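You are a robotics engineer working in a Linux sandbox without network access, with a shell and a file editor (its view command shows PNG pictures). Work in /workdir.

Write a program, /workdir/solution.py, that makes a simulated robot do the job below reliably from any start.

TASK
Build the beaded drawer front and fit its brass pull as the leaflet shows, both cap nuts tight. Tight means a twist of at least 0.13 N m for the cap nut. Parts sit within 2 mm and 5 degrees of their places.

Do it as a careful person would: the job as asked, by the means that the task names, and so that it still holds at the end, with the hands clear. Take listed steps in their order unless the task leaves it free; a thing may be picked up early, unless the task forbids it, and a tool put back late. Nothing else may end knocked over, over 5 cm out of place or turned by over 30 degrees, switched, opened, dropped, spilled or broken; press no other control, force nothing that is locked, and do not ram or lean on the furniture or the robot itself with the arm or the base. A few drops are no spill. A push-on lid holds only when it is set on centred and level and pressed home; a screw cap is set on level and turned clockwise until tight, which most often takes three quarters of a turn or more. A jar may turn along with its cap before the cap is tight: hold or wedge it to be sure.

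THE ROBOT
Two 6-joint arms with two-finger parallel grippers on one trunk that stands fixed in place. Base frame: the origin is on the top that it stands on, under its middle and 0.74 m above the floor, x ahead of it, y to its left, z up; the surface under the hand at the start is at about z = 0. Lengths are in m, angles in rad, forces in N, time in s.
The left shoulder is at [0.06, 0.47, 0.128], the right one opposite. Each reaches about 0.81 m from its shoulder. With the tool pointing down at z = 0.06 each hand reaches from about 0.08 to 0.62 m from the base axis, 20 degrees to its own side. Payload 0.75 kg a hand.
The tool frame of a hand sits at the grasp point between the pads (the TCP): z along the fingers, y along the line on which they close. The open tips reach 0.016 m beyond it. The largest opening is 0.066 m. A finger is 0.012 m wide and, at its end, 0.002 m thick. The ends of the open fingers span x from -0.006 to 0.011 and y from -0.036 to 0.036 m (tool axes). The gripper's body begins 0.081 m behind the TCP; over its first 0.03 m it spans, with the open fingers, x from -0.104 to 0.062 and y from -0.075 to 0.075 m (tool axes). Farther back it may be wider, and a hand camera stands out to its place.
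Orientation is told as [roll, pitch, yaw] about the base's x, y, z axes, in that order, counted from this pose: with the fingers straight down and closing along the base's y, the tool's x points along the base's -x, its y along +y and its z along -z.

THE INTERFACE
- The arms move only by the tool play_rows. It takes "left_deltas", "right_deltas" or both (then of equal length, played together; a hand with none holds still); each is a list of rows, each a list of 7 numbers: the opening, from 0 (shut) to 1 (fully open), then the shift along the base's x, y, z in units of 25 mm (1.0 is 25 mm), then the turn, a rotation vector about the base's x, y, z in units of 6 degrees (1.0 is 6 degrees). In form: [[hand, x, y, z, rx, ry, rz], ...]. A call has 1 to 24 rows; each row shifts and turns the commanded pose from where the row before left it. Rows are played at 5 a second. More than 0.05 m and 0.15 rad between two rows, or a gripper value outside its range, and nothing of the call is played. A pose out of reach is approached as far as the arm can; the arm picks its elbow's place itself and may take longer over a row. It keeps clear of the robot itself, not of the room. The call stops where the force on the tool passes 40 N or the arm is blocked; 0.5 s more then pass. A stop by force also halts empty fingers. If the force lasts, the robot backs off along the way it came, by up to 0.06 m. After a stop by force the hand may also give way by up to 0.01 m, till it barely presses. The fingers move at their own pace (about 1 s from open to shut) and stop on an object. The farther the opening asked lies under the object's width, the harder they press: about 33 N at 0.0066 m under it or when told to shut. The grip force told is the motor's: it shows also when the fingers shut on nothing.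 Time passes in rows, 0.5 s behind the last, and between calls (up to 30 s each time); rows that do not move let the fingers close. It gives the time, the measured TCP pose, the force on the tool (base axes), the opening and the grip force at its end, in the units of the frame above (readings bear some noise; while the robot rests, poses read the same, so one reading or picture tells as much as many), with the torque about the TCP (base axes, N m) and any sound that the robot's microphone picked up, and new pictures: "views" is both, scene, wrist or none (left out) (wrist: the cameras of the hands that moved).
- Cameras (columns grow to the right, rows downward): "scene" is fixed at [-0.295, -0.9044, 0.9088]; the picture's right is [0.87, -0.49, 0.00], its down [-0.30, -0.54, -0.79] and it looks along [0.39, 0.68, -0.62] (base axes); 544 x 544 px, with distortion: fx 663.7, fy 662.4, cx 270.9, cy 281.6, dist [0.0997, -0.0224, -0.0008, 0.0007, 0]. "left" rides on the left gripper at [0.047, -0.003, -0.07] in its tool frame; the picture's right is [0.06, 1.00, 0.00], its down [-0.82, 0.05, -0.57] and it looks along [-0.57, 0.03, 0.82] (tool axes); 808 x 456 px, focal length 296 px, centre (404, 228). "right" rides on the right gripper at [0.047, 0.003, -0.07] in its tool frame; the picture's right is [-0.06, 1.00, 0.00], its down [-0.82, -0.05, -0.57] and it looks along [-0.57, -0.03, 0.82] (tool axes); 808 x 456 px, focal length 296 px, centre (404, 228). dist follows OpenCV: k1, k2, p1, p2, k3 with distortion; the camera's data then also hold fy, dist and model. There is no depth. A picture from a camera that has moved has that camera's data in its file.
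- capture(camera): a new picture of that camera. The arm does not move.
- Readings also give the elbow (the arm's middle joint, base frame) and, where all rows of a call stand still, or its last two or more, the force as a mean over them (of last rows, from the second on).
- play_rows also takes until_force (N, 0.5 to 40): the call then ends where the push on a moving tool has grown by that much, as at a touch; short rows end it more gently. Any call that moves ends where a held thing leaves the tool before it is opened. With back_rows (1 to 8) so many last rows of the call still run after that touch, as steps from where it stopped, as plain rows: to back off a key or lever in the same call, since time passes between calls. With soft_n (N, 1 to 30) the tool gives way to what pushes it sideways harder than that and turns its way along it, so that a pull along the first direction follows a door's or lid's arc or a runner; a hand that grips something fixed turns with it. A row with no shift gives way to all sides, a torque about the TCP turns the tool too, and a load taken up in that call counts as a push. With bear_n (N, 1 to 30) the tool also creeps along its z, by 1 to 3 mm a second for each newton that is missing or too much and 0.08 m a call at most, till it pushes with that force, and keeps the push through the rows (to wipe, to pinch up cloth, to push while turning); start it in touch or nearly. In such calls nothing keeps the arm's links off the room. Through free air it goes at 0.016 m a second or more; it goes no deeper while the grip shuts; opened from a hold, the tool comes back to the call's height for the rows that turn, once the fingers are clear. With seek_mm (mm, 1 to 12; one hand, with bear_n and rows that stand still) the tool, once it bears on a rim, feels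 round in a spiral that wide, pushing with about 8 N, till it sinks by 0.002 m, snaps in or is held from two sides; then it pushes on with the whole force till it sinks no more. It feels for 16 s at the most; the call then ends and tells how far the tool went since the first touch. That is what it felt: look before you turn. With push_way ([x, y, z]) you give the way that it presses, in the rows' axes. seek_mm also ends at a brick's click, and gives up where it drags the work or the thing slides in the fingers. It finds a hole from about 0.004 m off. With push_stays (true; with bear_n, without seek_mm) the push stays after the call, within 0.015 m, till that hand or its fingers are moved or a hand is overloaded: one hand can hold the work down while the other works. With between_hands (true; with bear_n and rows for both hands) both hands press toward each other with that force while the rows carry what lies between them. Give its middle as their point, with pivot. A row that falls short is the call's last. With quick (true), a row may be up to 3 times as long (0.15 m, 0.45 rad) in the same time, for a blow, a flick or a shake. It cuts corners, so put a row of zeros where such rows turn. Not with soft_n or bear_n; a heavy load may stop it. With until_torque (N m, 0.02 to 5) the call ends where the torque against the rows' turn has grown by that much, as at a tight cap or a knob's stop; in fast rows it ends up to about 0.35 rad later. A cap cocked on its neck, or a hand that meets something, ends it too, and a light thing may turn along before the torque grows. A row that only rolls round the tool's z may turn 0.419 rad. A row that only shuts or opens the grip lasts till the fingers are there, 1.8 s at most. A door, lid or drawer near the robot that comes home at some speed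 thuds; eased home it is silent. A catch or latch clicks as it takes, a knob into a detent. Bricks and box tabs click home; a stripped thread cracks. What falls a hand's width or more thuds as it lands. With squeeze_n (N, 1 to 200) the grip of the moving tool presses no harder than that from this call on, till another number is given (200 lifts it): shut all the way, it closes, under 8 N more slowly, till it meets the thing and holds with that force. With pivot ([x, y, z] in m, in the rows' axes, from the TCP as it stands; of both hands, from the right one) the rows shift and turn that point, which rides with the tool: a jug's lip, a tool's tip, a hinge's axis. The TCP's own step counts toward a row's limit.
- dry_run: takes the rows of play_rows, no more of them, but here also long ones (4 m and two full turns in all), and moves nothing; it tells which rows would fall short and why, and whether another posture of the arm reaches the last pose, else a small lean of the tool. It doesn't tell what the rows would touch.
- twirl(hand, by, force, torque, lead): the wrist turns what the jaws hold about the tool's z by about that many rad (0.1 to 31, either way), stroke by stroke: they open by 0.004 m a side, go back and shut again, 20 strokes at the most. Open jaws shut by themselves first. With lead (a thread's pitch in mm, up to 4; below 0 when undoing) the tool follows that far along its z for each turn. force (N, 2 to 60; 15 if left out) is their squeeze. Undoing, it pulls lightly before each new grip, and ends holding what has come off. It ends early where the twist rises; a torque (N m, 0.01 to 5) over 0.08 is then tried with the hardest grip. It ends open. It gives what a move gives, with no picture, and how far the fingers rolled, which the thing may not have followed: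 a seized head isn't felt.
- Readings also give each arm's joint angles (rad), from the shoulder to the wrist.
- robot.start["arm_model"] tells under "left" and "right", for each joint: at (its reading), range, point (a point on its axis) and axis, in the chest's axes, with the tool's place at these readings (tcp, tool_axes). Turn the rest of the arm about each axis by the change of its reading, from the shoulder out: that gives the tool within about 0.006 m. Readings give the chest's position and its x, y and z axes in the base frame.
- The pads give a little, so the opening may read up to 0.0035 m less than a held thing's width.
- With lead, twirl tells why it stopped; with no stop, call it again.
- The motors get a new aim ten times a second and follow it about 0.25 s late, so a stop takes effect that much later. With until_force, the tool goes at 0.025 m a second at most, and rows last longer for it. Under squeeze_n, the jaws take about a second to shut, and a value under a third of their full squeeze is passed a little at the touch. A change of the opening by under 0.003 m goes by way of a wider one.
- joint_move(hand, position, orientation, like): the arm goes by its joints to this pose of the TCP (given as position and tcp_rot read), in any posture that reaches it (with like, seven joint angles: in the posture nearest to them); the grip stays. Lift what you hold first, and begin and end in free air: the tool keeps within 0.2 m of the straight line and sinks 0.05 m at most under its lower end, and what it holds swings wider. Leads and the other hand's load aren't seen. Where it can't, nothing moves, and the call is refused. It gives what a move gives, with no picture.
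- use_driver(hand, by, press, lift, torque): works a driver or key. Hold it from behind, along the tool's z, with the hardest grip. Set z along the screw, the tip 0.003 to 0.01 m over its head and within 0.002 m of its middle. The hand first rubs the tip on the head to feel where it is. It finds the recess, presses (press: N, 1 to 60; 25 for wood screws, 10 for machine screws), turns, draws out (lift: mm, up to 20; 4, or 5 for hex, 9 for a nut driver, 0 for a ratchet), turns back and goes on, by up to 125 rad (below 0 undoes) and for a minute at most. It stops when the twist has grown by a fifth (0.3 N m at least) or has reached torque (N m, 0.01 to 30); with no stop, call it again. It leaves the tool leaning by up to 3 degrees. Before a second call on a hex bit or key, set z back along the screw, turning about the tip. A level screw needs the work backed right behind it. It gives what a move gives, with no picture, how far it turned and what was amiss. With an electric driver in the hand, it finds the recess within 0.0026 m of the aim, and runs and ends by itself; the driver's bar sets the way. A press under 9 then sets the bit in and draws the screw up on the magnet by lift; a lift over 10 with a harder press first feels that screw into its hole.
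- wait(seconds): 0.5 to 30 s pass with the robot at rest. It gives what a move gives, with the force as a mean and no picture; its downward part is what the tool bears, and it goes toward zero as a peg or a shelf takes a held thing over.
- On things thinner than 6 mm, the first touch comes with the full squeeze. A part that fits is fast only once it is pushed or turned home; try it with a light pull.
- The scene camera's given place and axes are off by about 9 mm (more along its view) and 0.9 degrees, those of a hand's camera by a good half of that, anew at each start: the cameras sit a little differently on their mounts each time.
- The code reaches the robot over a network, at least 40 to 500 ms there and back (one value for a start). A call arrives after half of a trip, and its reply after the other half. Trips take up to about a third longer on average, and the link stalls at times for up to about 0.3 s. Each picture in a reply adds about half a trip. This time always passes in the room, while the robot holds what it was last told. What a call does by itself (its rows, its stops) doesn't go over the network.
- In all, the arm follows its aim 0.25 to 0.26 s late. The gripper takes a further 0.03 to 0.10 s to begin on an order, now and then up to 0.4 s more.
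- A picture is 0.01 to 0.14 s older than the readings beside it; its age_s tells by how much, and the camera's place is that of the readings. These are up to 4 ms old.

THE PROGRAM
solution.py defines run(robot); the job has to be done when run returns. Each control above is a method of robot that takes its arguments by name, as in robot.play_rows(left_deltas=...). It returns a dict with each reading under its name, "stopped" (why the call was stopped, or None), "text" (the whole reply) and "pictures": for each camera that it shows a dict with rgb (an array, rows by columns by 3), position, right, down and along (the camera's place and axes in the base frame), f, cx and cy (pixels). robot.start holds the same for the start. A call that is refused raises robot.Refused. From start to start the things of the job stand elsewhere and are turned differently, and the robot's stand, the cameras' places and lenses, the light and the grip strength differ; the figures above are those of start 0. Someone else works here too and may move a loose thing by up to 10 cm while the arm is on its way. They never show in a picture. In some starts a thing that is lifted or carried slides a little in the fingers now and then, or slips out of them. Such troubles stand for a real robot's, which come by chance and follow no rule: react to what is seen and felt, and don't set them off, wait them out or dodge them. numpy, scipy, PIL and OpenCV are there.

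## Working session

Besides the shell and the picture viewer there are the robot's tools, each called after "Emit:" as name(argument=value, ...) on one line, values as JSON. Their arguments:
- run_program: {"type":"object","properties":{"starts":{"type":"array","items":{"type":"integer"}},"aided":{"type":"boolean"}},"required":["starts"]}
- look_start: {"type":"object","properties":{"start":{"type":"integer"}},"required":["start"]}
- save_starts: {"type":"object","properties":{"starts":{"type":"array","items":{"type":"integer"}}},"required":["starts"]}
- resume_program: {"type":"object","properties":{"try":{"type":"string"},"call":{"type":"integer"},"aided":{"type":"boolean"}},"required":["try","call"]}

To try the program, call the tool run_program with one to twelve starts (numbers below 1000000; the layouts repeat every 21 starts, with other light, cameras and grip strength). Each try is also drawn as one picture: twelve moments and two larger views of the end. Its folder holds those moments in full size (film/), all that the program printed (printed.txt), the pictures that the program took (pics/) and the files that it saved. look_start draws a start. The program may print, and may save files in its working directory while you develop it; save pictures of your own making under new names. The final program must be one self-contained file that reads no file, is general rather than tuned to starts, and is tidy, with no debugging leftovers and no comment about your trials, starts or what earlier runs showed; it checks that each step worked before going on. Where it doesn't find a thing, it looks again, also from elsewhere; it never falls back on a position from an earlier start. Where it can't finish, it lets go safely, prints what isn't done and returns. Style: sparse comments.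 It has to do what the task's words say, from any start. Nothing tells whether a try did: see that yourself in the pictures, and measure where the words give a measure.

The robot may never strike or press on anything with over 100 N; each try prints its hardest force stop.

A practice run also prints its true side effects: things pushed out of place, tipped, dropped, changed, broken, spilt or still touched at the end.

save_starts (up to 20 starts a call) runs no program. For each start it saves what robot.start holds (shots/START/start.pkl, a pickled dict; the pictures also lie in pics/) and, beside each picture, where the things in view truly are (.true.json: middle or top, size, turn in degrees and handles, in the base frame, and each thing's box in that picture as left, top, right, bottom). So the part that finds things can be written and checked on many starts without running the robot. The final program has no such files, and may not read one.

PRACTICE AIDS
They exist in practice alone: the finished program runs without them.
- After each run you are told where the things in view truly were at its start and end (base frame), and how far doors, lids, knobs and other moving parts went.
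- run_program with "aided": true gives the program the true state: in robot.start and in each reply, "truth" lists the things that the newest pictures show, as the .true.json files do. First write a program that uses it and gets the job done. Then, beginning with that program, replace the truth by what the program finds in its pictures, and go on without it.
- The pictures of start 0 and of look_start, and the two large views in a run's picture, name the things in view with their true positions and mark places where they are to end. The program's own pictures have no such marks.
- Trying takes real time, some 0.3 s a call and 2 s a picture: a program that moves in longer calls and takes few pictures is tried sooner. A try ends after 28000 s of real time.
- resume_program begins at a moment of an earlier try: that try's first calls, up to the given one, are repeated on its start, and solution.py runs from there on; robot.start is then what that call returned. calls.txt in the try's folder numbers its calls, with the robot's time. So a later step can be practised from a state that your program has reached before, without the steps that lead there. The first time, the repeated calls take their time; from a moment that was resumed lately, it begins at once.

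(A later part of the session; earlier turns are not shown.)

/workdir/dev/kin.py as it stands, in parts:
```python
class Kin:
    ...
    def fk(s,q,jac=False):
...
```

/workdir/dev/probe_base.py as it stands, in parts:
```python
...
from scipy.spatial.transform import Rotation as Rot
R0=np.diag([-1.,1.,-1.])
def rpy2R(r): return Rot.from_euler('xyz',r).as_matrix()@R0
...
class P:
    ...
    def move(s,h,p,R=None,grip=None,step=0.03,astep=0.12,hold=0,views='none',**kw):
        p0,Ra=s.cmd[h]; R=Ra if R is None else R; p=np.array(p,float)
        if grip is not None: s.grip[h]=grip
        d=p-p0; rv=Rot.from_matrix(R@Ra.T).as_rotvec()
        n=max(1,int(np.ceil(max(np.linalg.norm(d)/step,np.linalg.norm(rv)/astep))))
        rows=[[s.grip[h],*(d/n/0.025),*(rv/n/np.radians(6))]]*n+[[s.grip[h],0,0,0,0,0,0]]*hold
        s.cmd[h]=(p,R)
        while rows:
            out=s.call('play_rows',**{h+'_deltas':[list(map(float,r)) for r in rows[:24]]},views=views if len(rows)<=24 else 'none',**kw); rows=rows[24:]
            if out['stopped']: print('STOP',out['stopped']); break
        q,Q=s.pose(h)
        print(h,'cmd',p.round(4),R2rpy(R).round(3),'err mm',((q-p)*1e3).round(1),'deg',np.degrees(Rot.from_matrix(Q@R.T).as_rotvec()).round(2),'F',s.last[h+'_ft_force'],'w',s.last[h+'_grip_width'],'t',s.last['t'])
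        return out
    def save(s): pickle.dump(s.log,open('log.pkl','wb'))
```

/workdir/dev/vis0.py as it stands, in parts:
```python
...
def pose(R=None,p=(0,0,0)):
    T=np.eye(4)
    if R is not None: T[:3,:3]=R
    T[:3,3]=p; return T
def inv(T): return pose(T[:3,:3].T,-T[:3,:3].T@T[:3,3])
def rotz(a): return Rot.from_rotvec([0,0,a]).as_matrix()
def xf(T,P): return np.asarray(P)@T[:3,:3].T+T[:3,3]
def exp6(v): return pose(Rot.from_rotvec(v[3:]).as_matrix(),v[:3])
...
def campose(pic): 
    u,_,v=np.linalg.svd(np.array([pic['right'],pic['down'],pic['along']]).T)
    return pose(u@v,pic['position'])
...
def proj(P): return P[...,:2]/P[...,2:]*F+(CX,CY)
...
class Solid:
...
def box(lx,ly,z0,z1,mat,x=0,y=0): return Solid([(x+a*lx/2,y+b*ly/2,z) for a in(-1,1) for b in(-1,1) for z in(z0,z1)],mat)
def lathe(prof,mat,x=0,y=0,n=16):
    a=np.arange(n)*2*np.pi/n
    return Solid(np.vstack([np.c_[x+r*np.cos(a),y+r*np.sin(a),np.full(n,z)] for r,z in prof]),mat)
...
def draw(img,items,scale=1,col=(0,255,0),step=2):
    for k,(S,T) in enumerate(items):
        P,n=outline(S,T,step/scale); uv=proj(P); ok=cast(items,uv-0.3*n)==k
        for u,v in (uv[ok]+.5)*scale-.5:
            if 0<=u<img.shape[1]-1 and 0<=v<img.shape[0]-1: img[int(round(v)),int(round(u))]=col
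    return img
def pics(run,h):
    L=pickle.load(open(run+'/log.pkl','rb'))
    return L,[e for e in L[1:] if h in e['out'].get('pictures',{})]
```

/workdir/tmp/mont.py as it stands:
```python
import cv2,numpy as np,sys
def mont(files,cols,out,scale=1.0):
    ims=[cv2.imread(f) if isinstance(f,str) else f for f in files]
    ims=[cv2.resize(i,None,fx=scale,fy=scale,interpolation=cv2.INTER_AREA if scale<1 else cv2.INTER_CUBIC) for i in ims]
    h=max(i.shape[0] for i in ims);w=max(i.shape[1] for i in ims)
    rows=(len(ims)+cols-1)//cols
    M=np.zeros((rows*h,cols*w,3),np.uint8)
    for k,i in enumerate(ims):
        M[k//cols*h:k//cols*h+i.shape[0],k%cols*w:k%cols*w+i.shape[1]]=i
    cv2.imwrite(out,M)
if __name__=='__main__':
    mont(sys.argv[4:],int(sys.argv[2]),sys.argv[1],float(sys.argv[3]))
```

View /workdir/tmp/a.png

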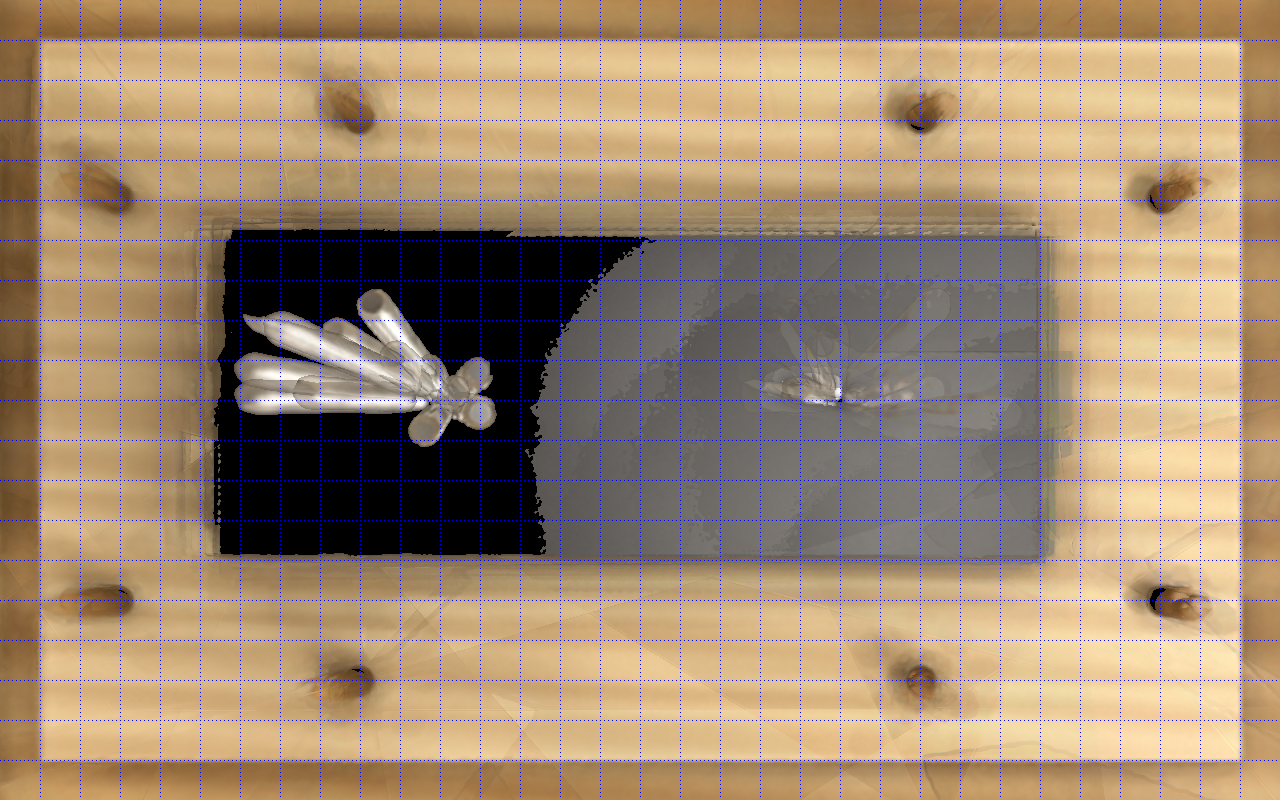

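```bash
cd /workdir; sed -i "s/        print(h,'cmd'/        if VERB: print(h,'cmd'/; s/^R0=np.diag/VERB=False\nR0=np.diag/" dev/probe_base.py
cat dev/probe_base.py dev/kin.py > solution.py; cat >> solution.py <<'E'
def run(robot):
    p=P(robot); r=np.radians
    for h in('left','right'): p.cmd[h]=(p.cmd[h][0]+[0,0,0.008],R0)
    def shot(h,pos,rpy=(0,0,0),**k): p.move(h,pos,rpy2R(r(rpy)),views='wrist',hold=1,**k)
    try:
        p.move('right',[0.3,-0.35,0.25])
        shot('left',[0.36,0.10,0.12],(0,0,-90))
        shot('left',[0.40,0.09,0.07],(0,0,-90))
        shot('left',[0.29,0.15,0.05],(0,-25,0))
        shot('left',[0.20,0.105,0.04],(0,-30,0))
        shot('left',[0.21,0.087,0.06],(0,0,0))
        shot('left',[0.39,0.27,0.06],(0,0,0))
        shot('left',[0.42,0.28,0.05],(0,0,0))
        shot('left',[0.42,0.33,0.12],(0,0,0))
        p.move('left',[0.25,0.1,0.15])
        shot('right',[0.36,-0.25,0.15],(0,0,0))
        shot('right',[0.335,-0.31,0.055],(0,0,0))
        shot('right',[0.27,-0.33,0.05],(0,0,0))
        shot('right',[0.21,-0.32,0.04],(0,-35,0))
        p.move('right',[0.3,-0.3,0.12],rpy2R(r([0,0,0])))
        shot('right',[0.40,-0.37,0.08],(0,0,90))
        shot('right',[0.40,-0.37,0.055],(0,-25,90))
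        p.move('right',[0.25,-0.25,0.12],rpy2R(r([0,0,0])))
        p.move('right',[0.12,-0.15,0.06],rpy2R(r([0,0,-60])))
        for g in(1,0.8,0.6,0.4,0.25,0.13,0.0):
            p.grip['right']=g; p.move('right',[0.12,-0.15,0.06],hold=4,views='wrist')
        p.move('left',[0.25,0.06,0.2],rpy2R(r([0,0,0])),grip=0.14)
        p.move('right',[0.25,-0.1,0.25],rpy2R(r([0,0,0])),grip=1)
        shot('right',[0.25,-0.02,0.215],(0,-60,90))
        p.move('left',[0.25,0.06,0.2],rpy2R(r([0,0,-90])))
        shot('right',[0.25,-0.02,0.215],(0,-60,90))
    finally: p.save()
E
```

```text
(no output)
```

Emit:
run_program(starts=[0])

```text
start 0: the program ran to its end; ended at 72 s after 31 calls; force stops 0; side effects: none; picture: runs/005_start0/film.png
truly, at the start (base frame, m): drawer front middle [0.33, 0.045, 0.031], turned -90.0 degrees; short frame piece middle [0.292, 0.355, 0.013], turned 124.0 degrees; long frame piece middle [0.395, 0.345, 0.013], turned -90.0 degrees; long bead middle [0.451, -0.253, 0.017], turned -86.0 degrees; short bead middle [0.367, -0.198, 0.017], turned -86.0 degrees; pull foot middle [0.19, 0.087, 0.01], turned -89.0 degrees; short frame piece middle [0.126, 0.236, 0.007], turned 98.0 degrees; long frame piece middle [0.465, 0.345, 0.013], turned -90.0 degrees; long bead middle [0.411, -0.256, 0.017], turned -86.0 degrees; short bead middle [0.375, -0.318, 0.017], turned -86.0 degrees; pull foot middle [0.456, -0.01, 0.01], turned -74.0 degrees; pull bar middle [0.313, -0.262, 0.017], turned -86.0 degrees; cap nut middle [0.247, -0.295, 0.013], turned -86.0 degrees; cap nut middle [0.251, -0.355, 0.013], turned -86.0 degrees; drawer front leaflet middle [0.623, -0.05, 0.133], turned -87.0 degrees; bead board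 middle [0.343, -0.26, 0.007], turned -86.0 degrees
truly, at the end (base frame, m): drawer front middle [0.311, 0.046, 0.031], turned -86.0 degrees; short frame piece middle [0.292, 0.355, 0.013], turned 124.0 degrees; long frame piece middle [0.395, 0.345, 0.013], turned -90.0 degrees; long bead middle [0.451, -0.253, 0.017], turned -86.0 degrees; short bead middle [0.367, -0.198, 0.017], turned -86.0 degrees; pull foot middle [0.19, 0.087, 0.01], turned -89.0 degrees; short frame piece middle [0.126, 0.236, 0.007], turned 98.0 degrees; long frame piece middle [0.465, 0.345, 0.013], turned -90.0 degrees; long bead middle [0.411, -0.256, 0.017], turned -86.0 degrees; short bead middle [0.375, -0.318, 0.017], turned -86.0 degrees; pull bar middle [0.313, -0.262, 0.017], turned -86.0 degrees; cap nut middle [0.247, -0.295, 0.013], turned -86.0 degrees; cap nut middle [0.251, -0.355, 0.013], turned -86.0 degrees; bead board middle [0.343, -0.26, 0.007], turned -86.0 degrees; frame board middle [0.36, 0.345, 0.005], turned -90.0 degrees; drawer front leaflet middle [0.623, -0.05, 0.133], turned -87.0 degrees
```

```bash
cd /workdir; ls runs; python3 tmp/mont.py tmp/a.png 2 1 $(ls runs/005_start0/pics/*.png | sed -n '5,10p');  python3 tmp/mont.py tmp/b.png 2 1 $(ls runs/005_start0/pics/*.png | sed -n '13,17p;21p;24,26p')
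```

```text
003_start0
004_start0
004_start21
004_start42
005_start0
```

View /workdir/tmp/a.png

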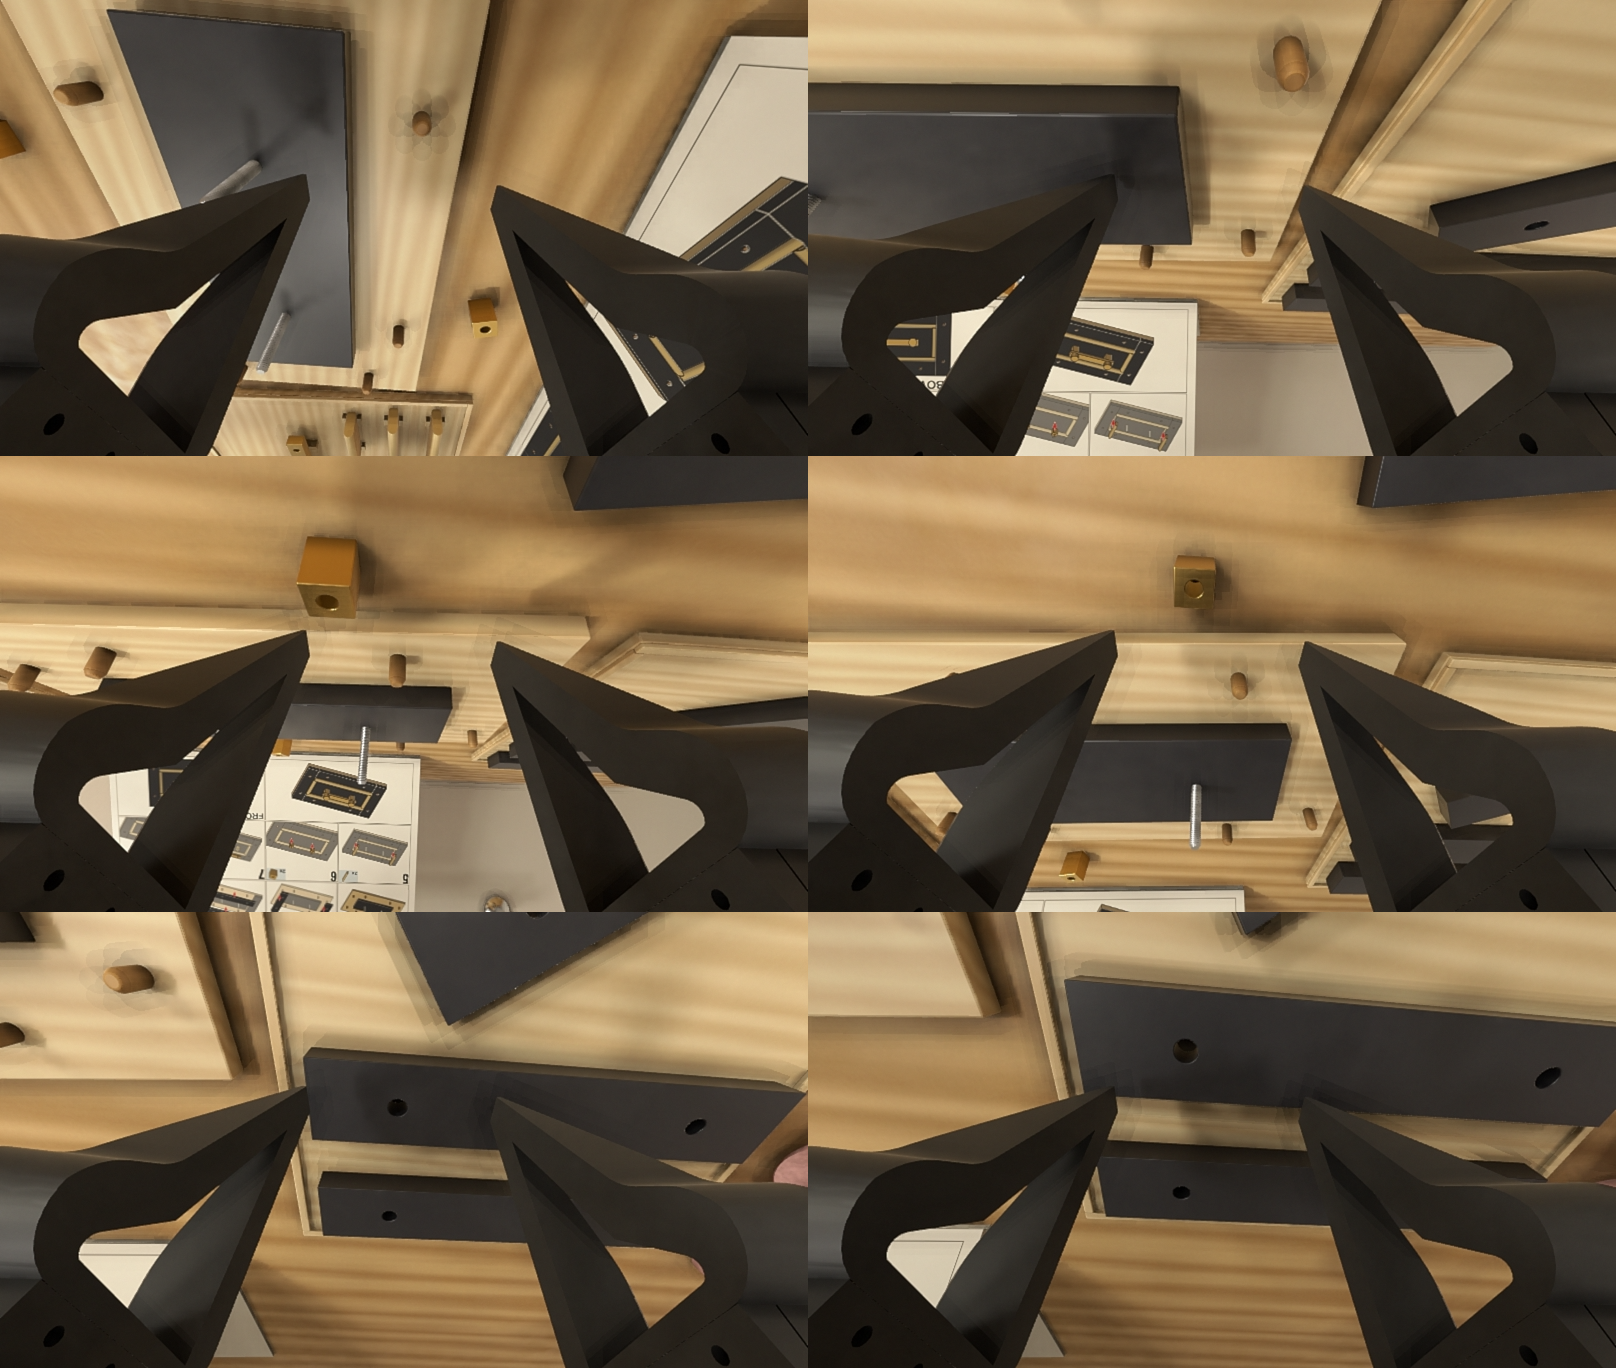

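View /workdir/tmp/b.png

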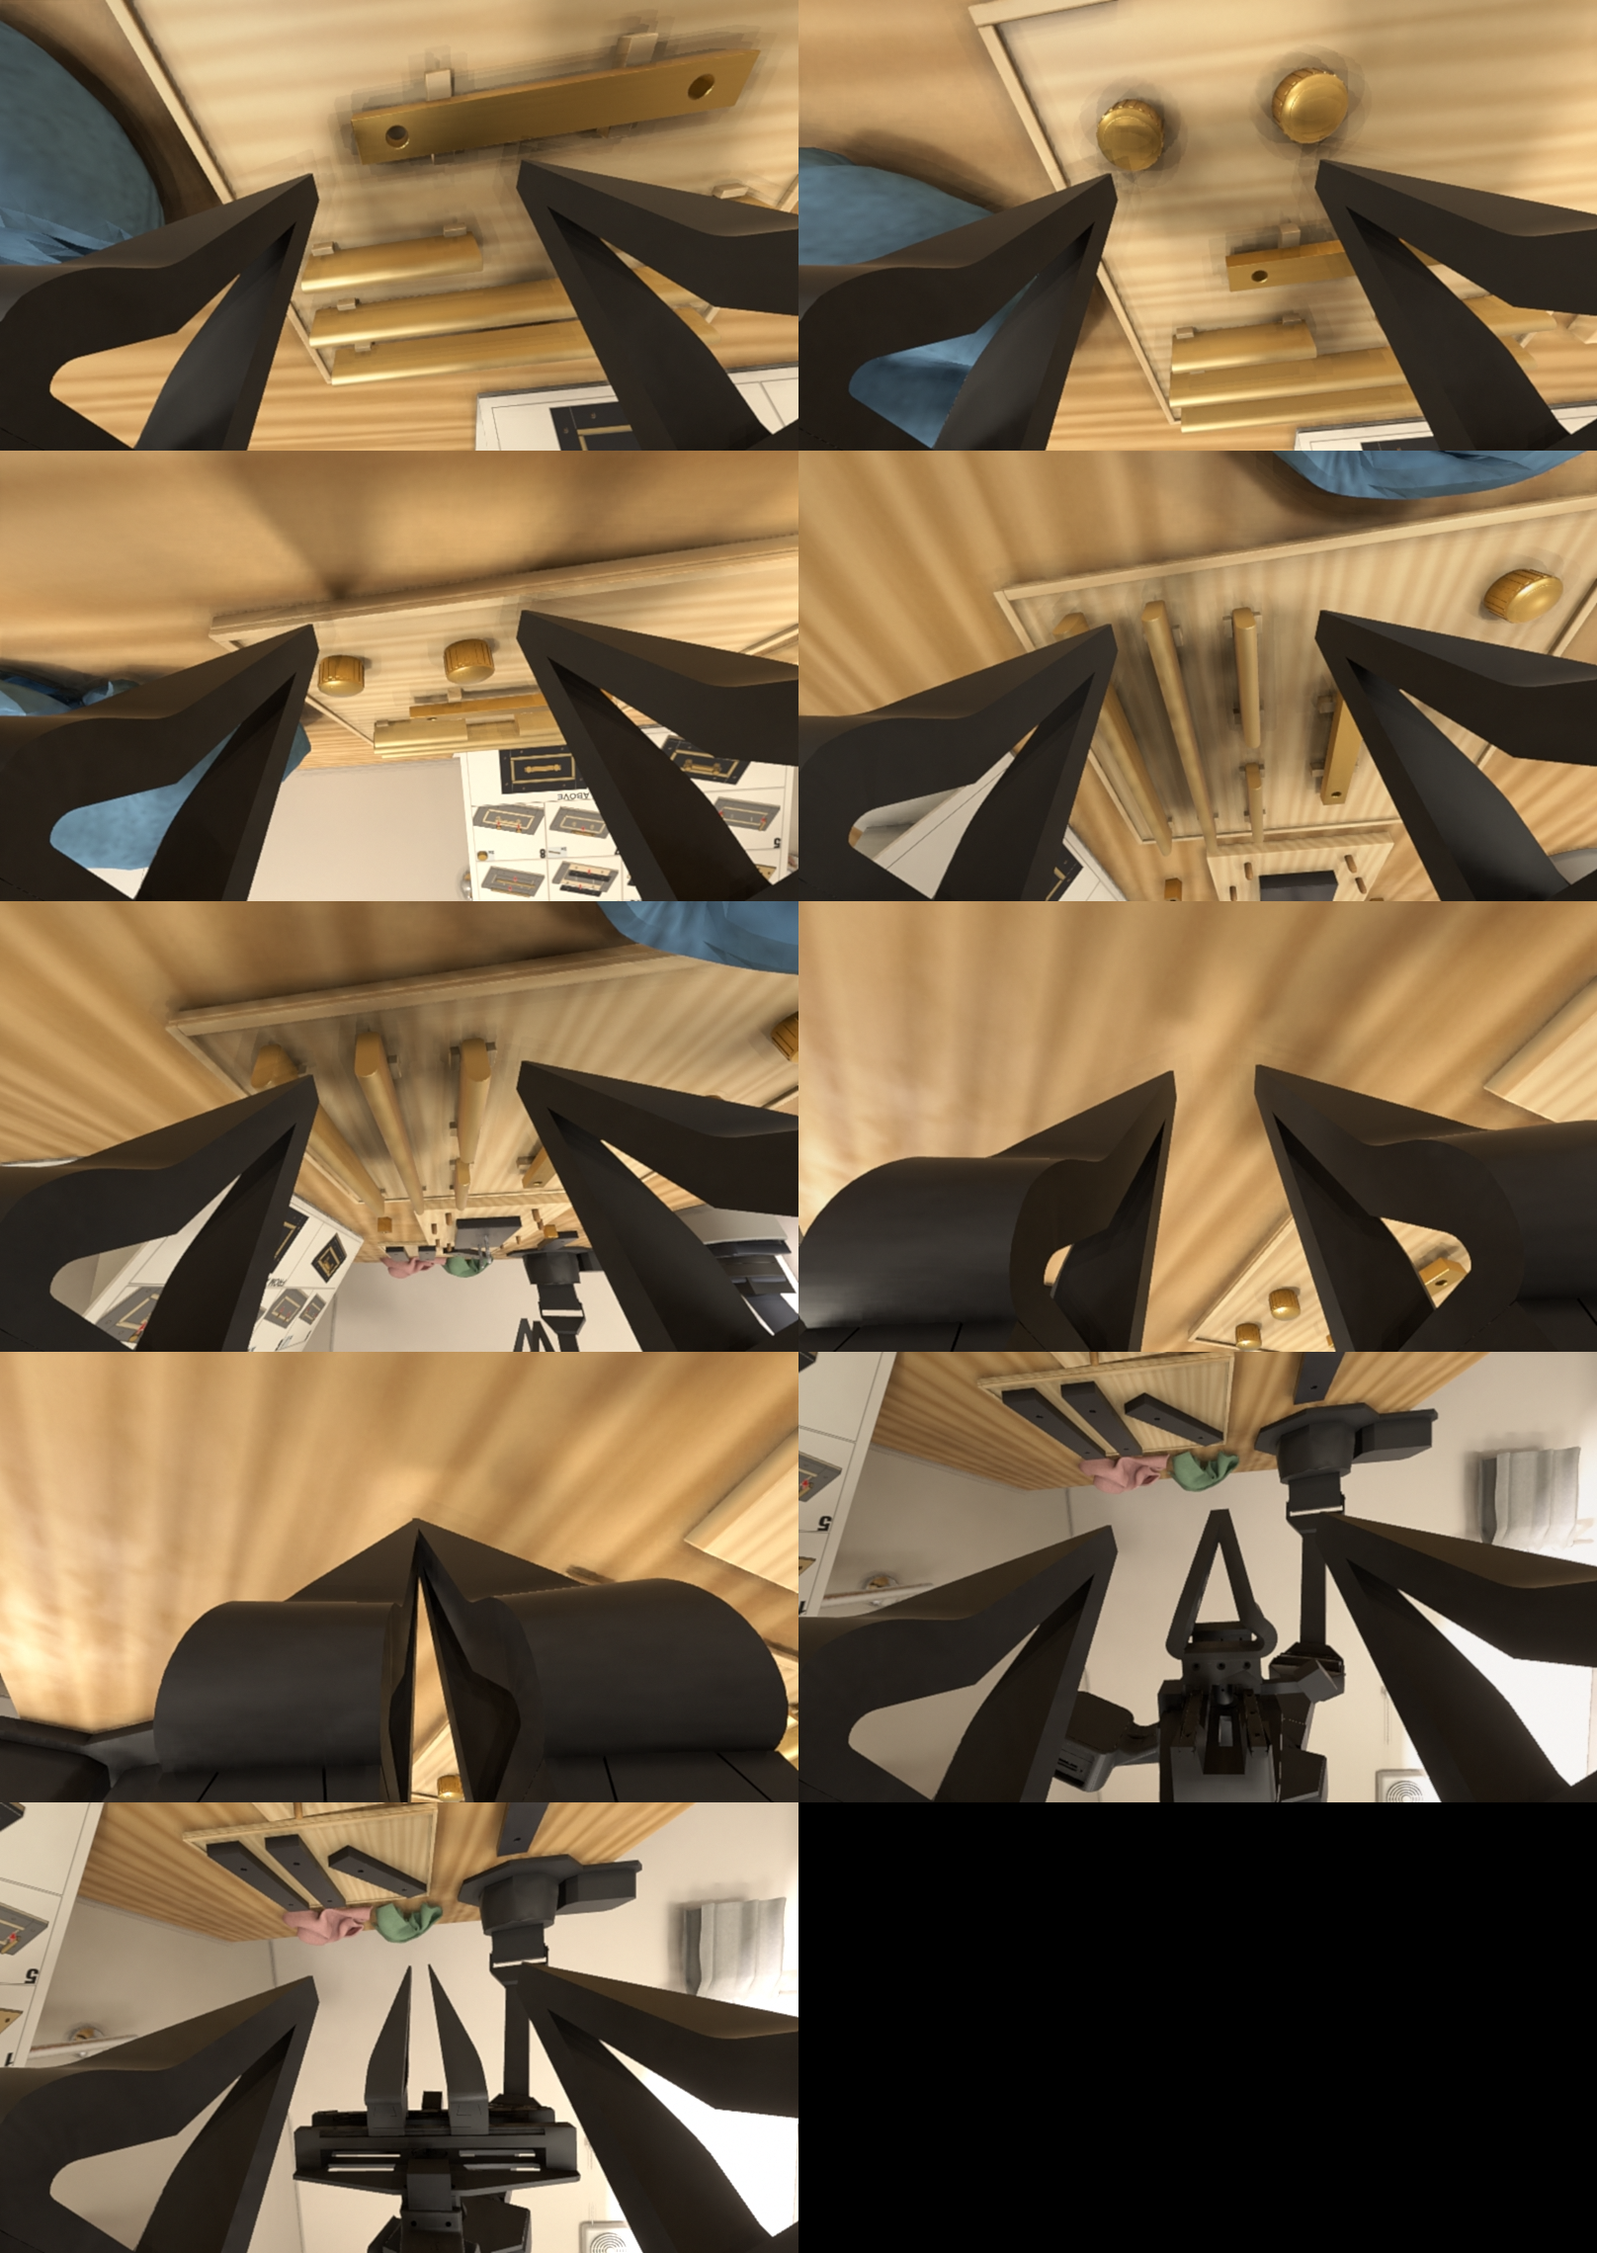

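```bash
cd /workdir; cat > dev/cal0.py <<'E'
import sys; exec(open('dev/vis0.py').read()); exec(open('dev/probe_base.py').read()); exec(open('dev/kin.py').read()); sys.path.insert(0,'tmp')
from mont import mont
np.set_printoptions(linewidth=200,suppress=True,precision=1)
CAL={'left':np.array([0.8,2.3,-7.6,-9.6,13.8,29.4,6.3,0.4,-7.7,3,0.3,-1.6])*1e-3,'right':np.array([0,-15.4,15.8,28.1,-29.2,12.3,-0.8,-5.9,1.7,-7.9,4.6,0.3])*1e-3}
def truecam(L,e,h):
    K=Kin(L[0]['out']['arm_model'][h]); o=e['out']; x=CAL[h]
    Tt=pose(rpy2R(o[h+'_tcp_rot']),o[h+'_position']); C=campose(o['pictures'][h]); q=np.array(o[h+'_joint angles'])[K.idx]
    M0=inv(Tt)@C
    Tool=K.fk(q+x[:6])@inv(K.fk(q))@Tt
    return Tool@exp6(x[6:12])@M0,Tool
def zoom(rgb,items,c,half,scale):
    u0,v0=int(c[0]-half),int(c[1]-half)
    big=cv2.resize(rgb[...,::-1],None,fx=scale,fy=scale,interpolation=cv2.INTER_CUBIC)
    draw(big,items,scale,step=5)
    big=cv2.copyMakeBorder(big,*[half*scale]*4,cv2.BORDER_CONSTANT)
    return big[(v0+half)*scale:(v0+3*half)*scale,(u0+half)*scale:(u0+3*half)*scale]
E
cat > dev/an5.py <<'E'
exec(open('dev/cal0.py').read())
L,EL=pics('runs/005_start0','left'); _,ER=pics('runs/005_start0','right')
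ims=[]
def show(e,h,sols,T,half=40,scale=5,at=None,shift=(0,0)):
    C,_=truecam(L,e,h); To=inv(C)@T
    c=xf(To,sols[0].V.mean(0) if at is None else at)
    To[:3,3]+=np.r_[np.array(shift)*c[2]/F,0]
    ims.append(zoom(e['out']['pictures'][h]['rgb'],[(s,To) for s in sols],proj(c),half,scale))
DF=pose(rotz(-np.pi/2),(0.33,0.045,0)); DF2=pose(rotz(np.radians(-86)),(0.311,0.046,0))
dow=lambda x,y:lathe([(.0035,.012),(.0035,.022),(.002,.024)],'w',x,y)
show(EL[1],'left',[dow(-.07,-.07)],DF)
show(EL[2],'left',[dow(-.13,-.05)],DF2)
show(EL[3],'left',[dow(-.07,-.07)],DF2)
foot=[box(.016,.016,0,.02,'b'),lathe([(.004,.02),(.004,.0201)],'h')]
show(EL[3],'left',foot,pose(rotz(np.radians(-89)),(0.19,0.087,0)),50,4)
show(EL[4],'left',foot,pose(rotz(np.radians(-89)),(0.19,0.087,0)))
lf=[box(.218,.04,0,.014,'d')]+[lathe([(.0045,.014),(.0045,.0141)],'h',x) for x in(-.07,.07)]
show(EL[6],'left',lf,pose(rotz(np.radians(-90)),(0.395,0.345,0.006)),25,8,at=(.07,0,.014))
bar=[box(.124,.016,0,.008,'d')]+[lathe([(.004,.008),(.004,.0081)],'h',x) for x in(-.048,.048)]
show(ER[1],'right',bar,pose(rotz(np.radians(-86)),(0.313,-0.262,0.013)),50,4,at=(.048,0,.008))
nut=[lathe([(.0105,0),(.0105,.012),(.006,.014)],'b')]
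show(ER[2],'right',nut,pose(None,(0.247,-0.295,0.006)),50,4)
show(ER[3],'right',nut,pose(None,(0.247,-0.295,0.006)))
def bead(l):
    a=np.linspace(0,np.pi,9); pr=[(-.0045,0),(.0045,0)]+list(zip(.0045*np.cos(a),.0175+.0045*np.sin(a)))
    return Solid([(x,y,z) for x in(-l/2,l/2) for y,z in pr],'b')
show(ER[5],'right',[bead(.079)],pose(rotz(np.radians(-86)),(0.375,-0.318,0.006)),at=(.04,0,.011))
show(ER[5],'right',[bead(.218)],pose(rotz(np.radians(-86)),(0.411,-0.256,0.006)),at=(.109,0,.011))
show(ER[1],'right',[bead(.079)],pose(rotz(np.radians(-86)),(0.375,-0.318,0.006)),100,2)
mont(ims,4,'tmp/a.png')
E
python3 dev/an5.py
```

```text
(no output)
```

View /workdir/tmp/a.png

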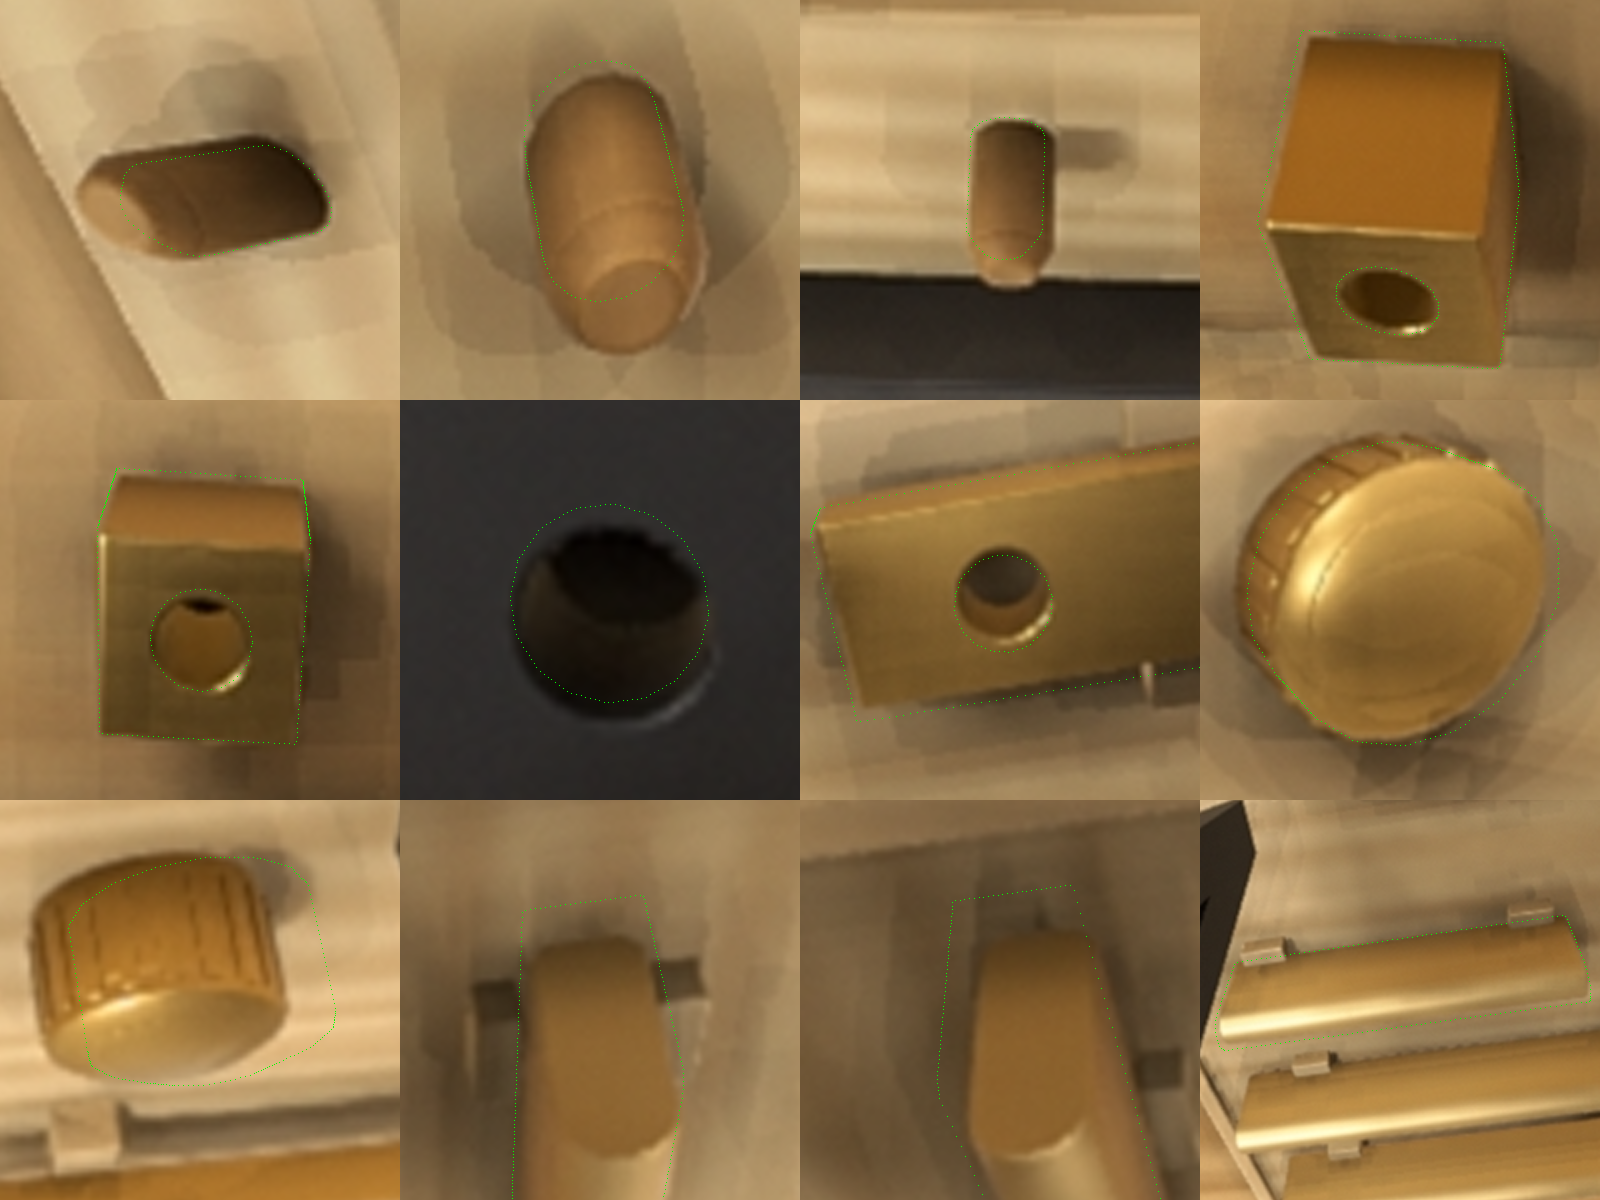

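```bash
cd /workdir; cat > dev/an6.py <<'E'
exec(open('dev/cal0.py').read())
L,ER=pics('runs/005_start0','right')
E=ER[6:13]
print([e['out']['right_grip_width'] for e in E])
ims=[]
for e in E[0],E[3],E[5]:
    im=e['out']['pictures']['right']['rgb'][...,::-1]
    im=(255*(im/255.)**0.5).astype(np.uint8)
    ims.append(cv2.resize(im[140:456,0:808],None,fx=2,fy=2,interpolation=cv2.INTER_CUBIC))
for im in ims:
    for x in range(0,808,50): im[::6,x*2]=(255,0,0); cv2.putText(im,str(x),(x*2,12),0,0.4,(255,0,0))
    for y in range(150,456,50): im[(y-140)*2,::6]=(255,0,0); cv2.putText(im,str(y),(0,(y-140)*2),0,0.4,(255,0,0))
mont(ims,1,'tmp/a.png')
E
python3 dev/an6.py
```

```text
[0.066, 0.0532, 0.0399, 0.0259, 0.0173, 0.0076, 0.0]
```

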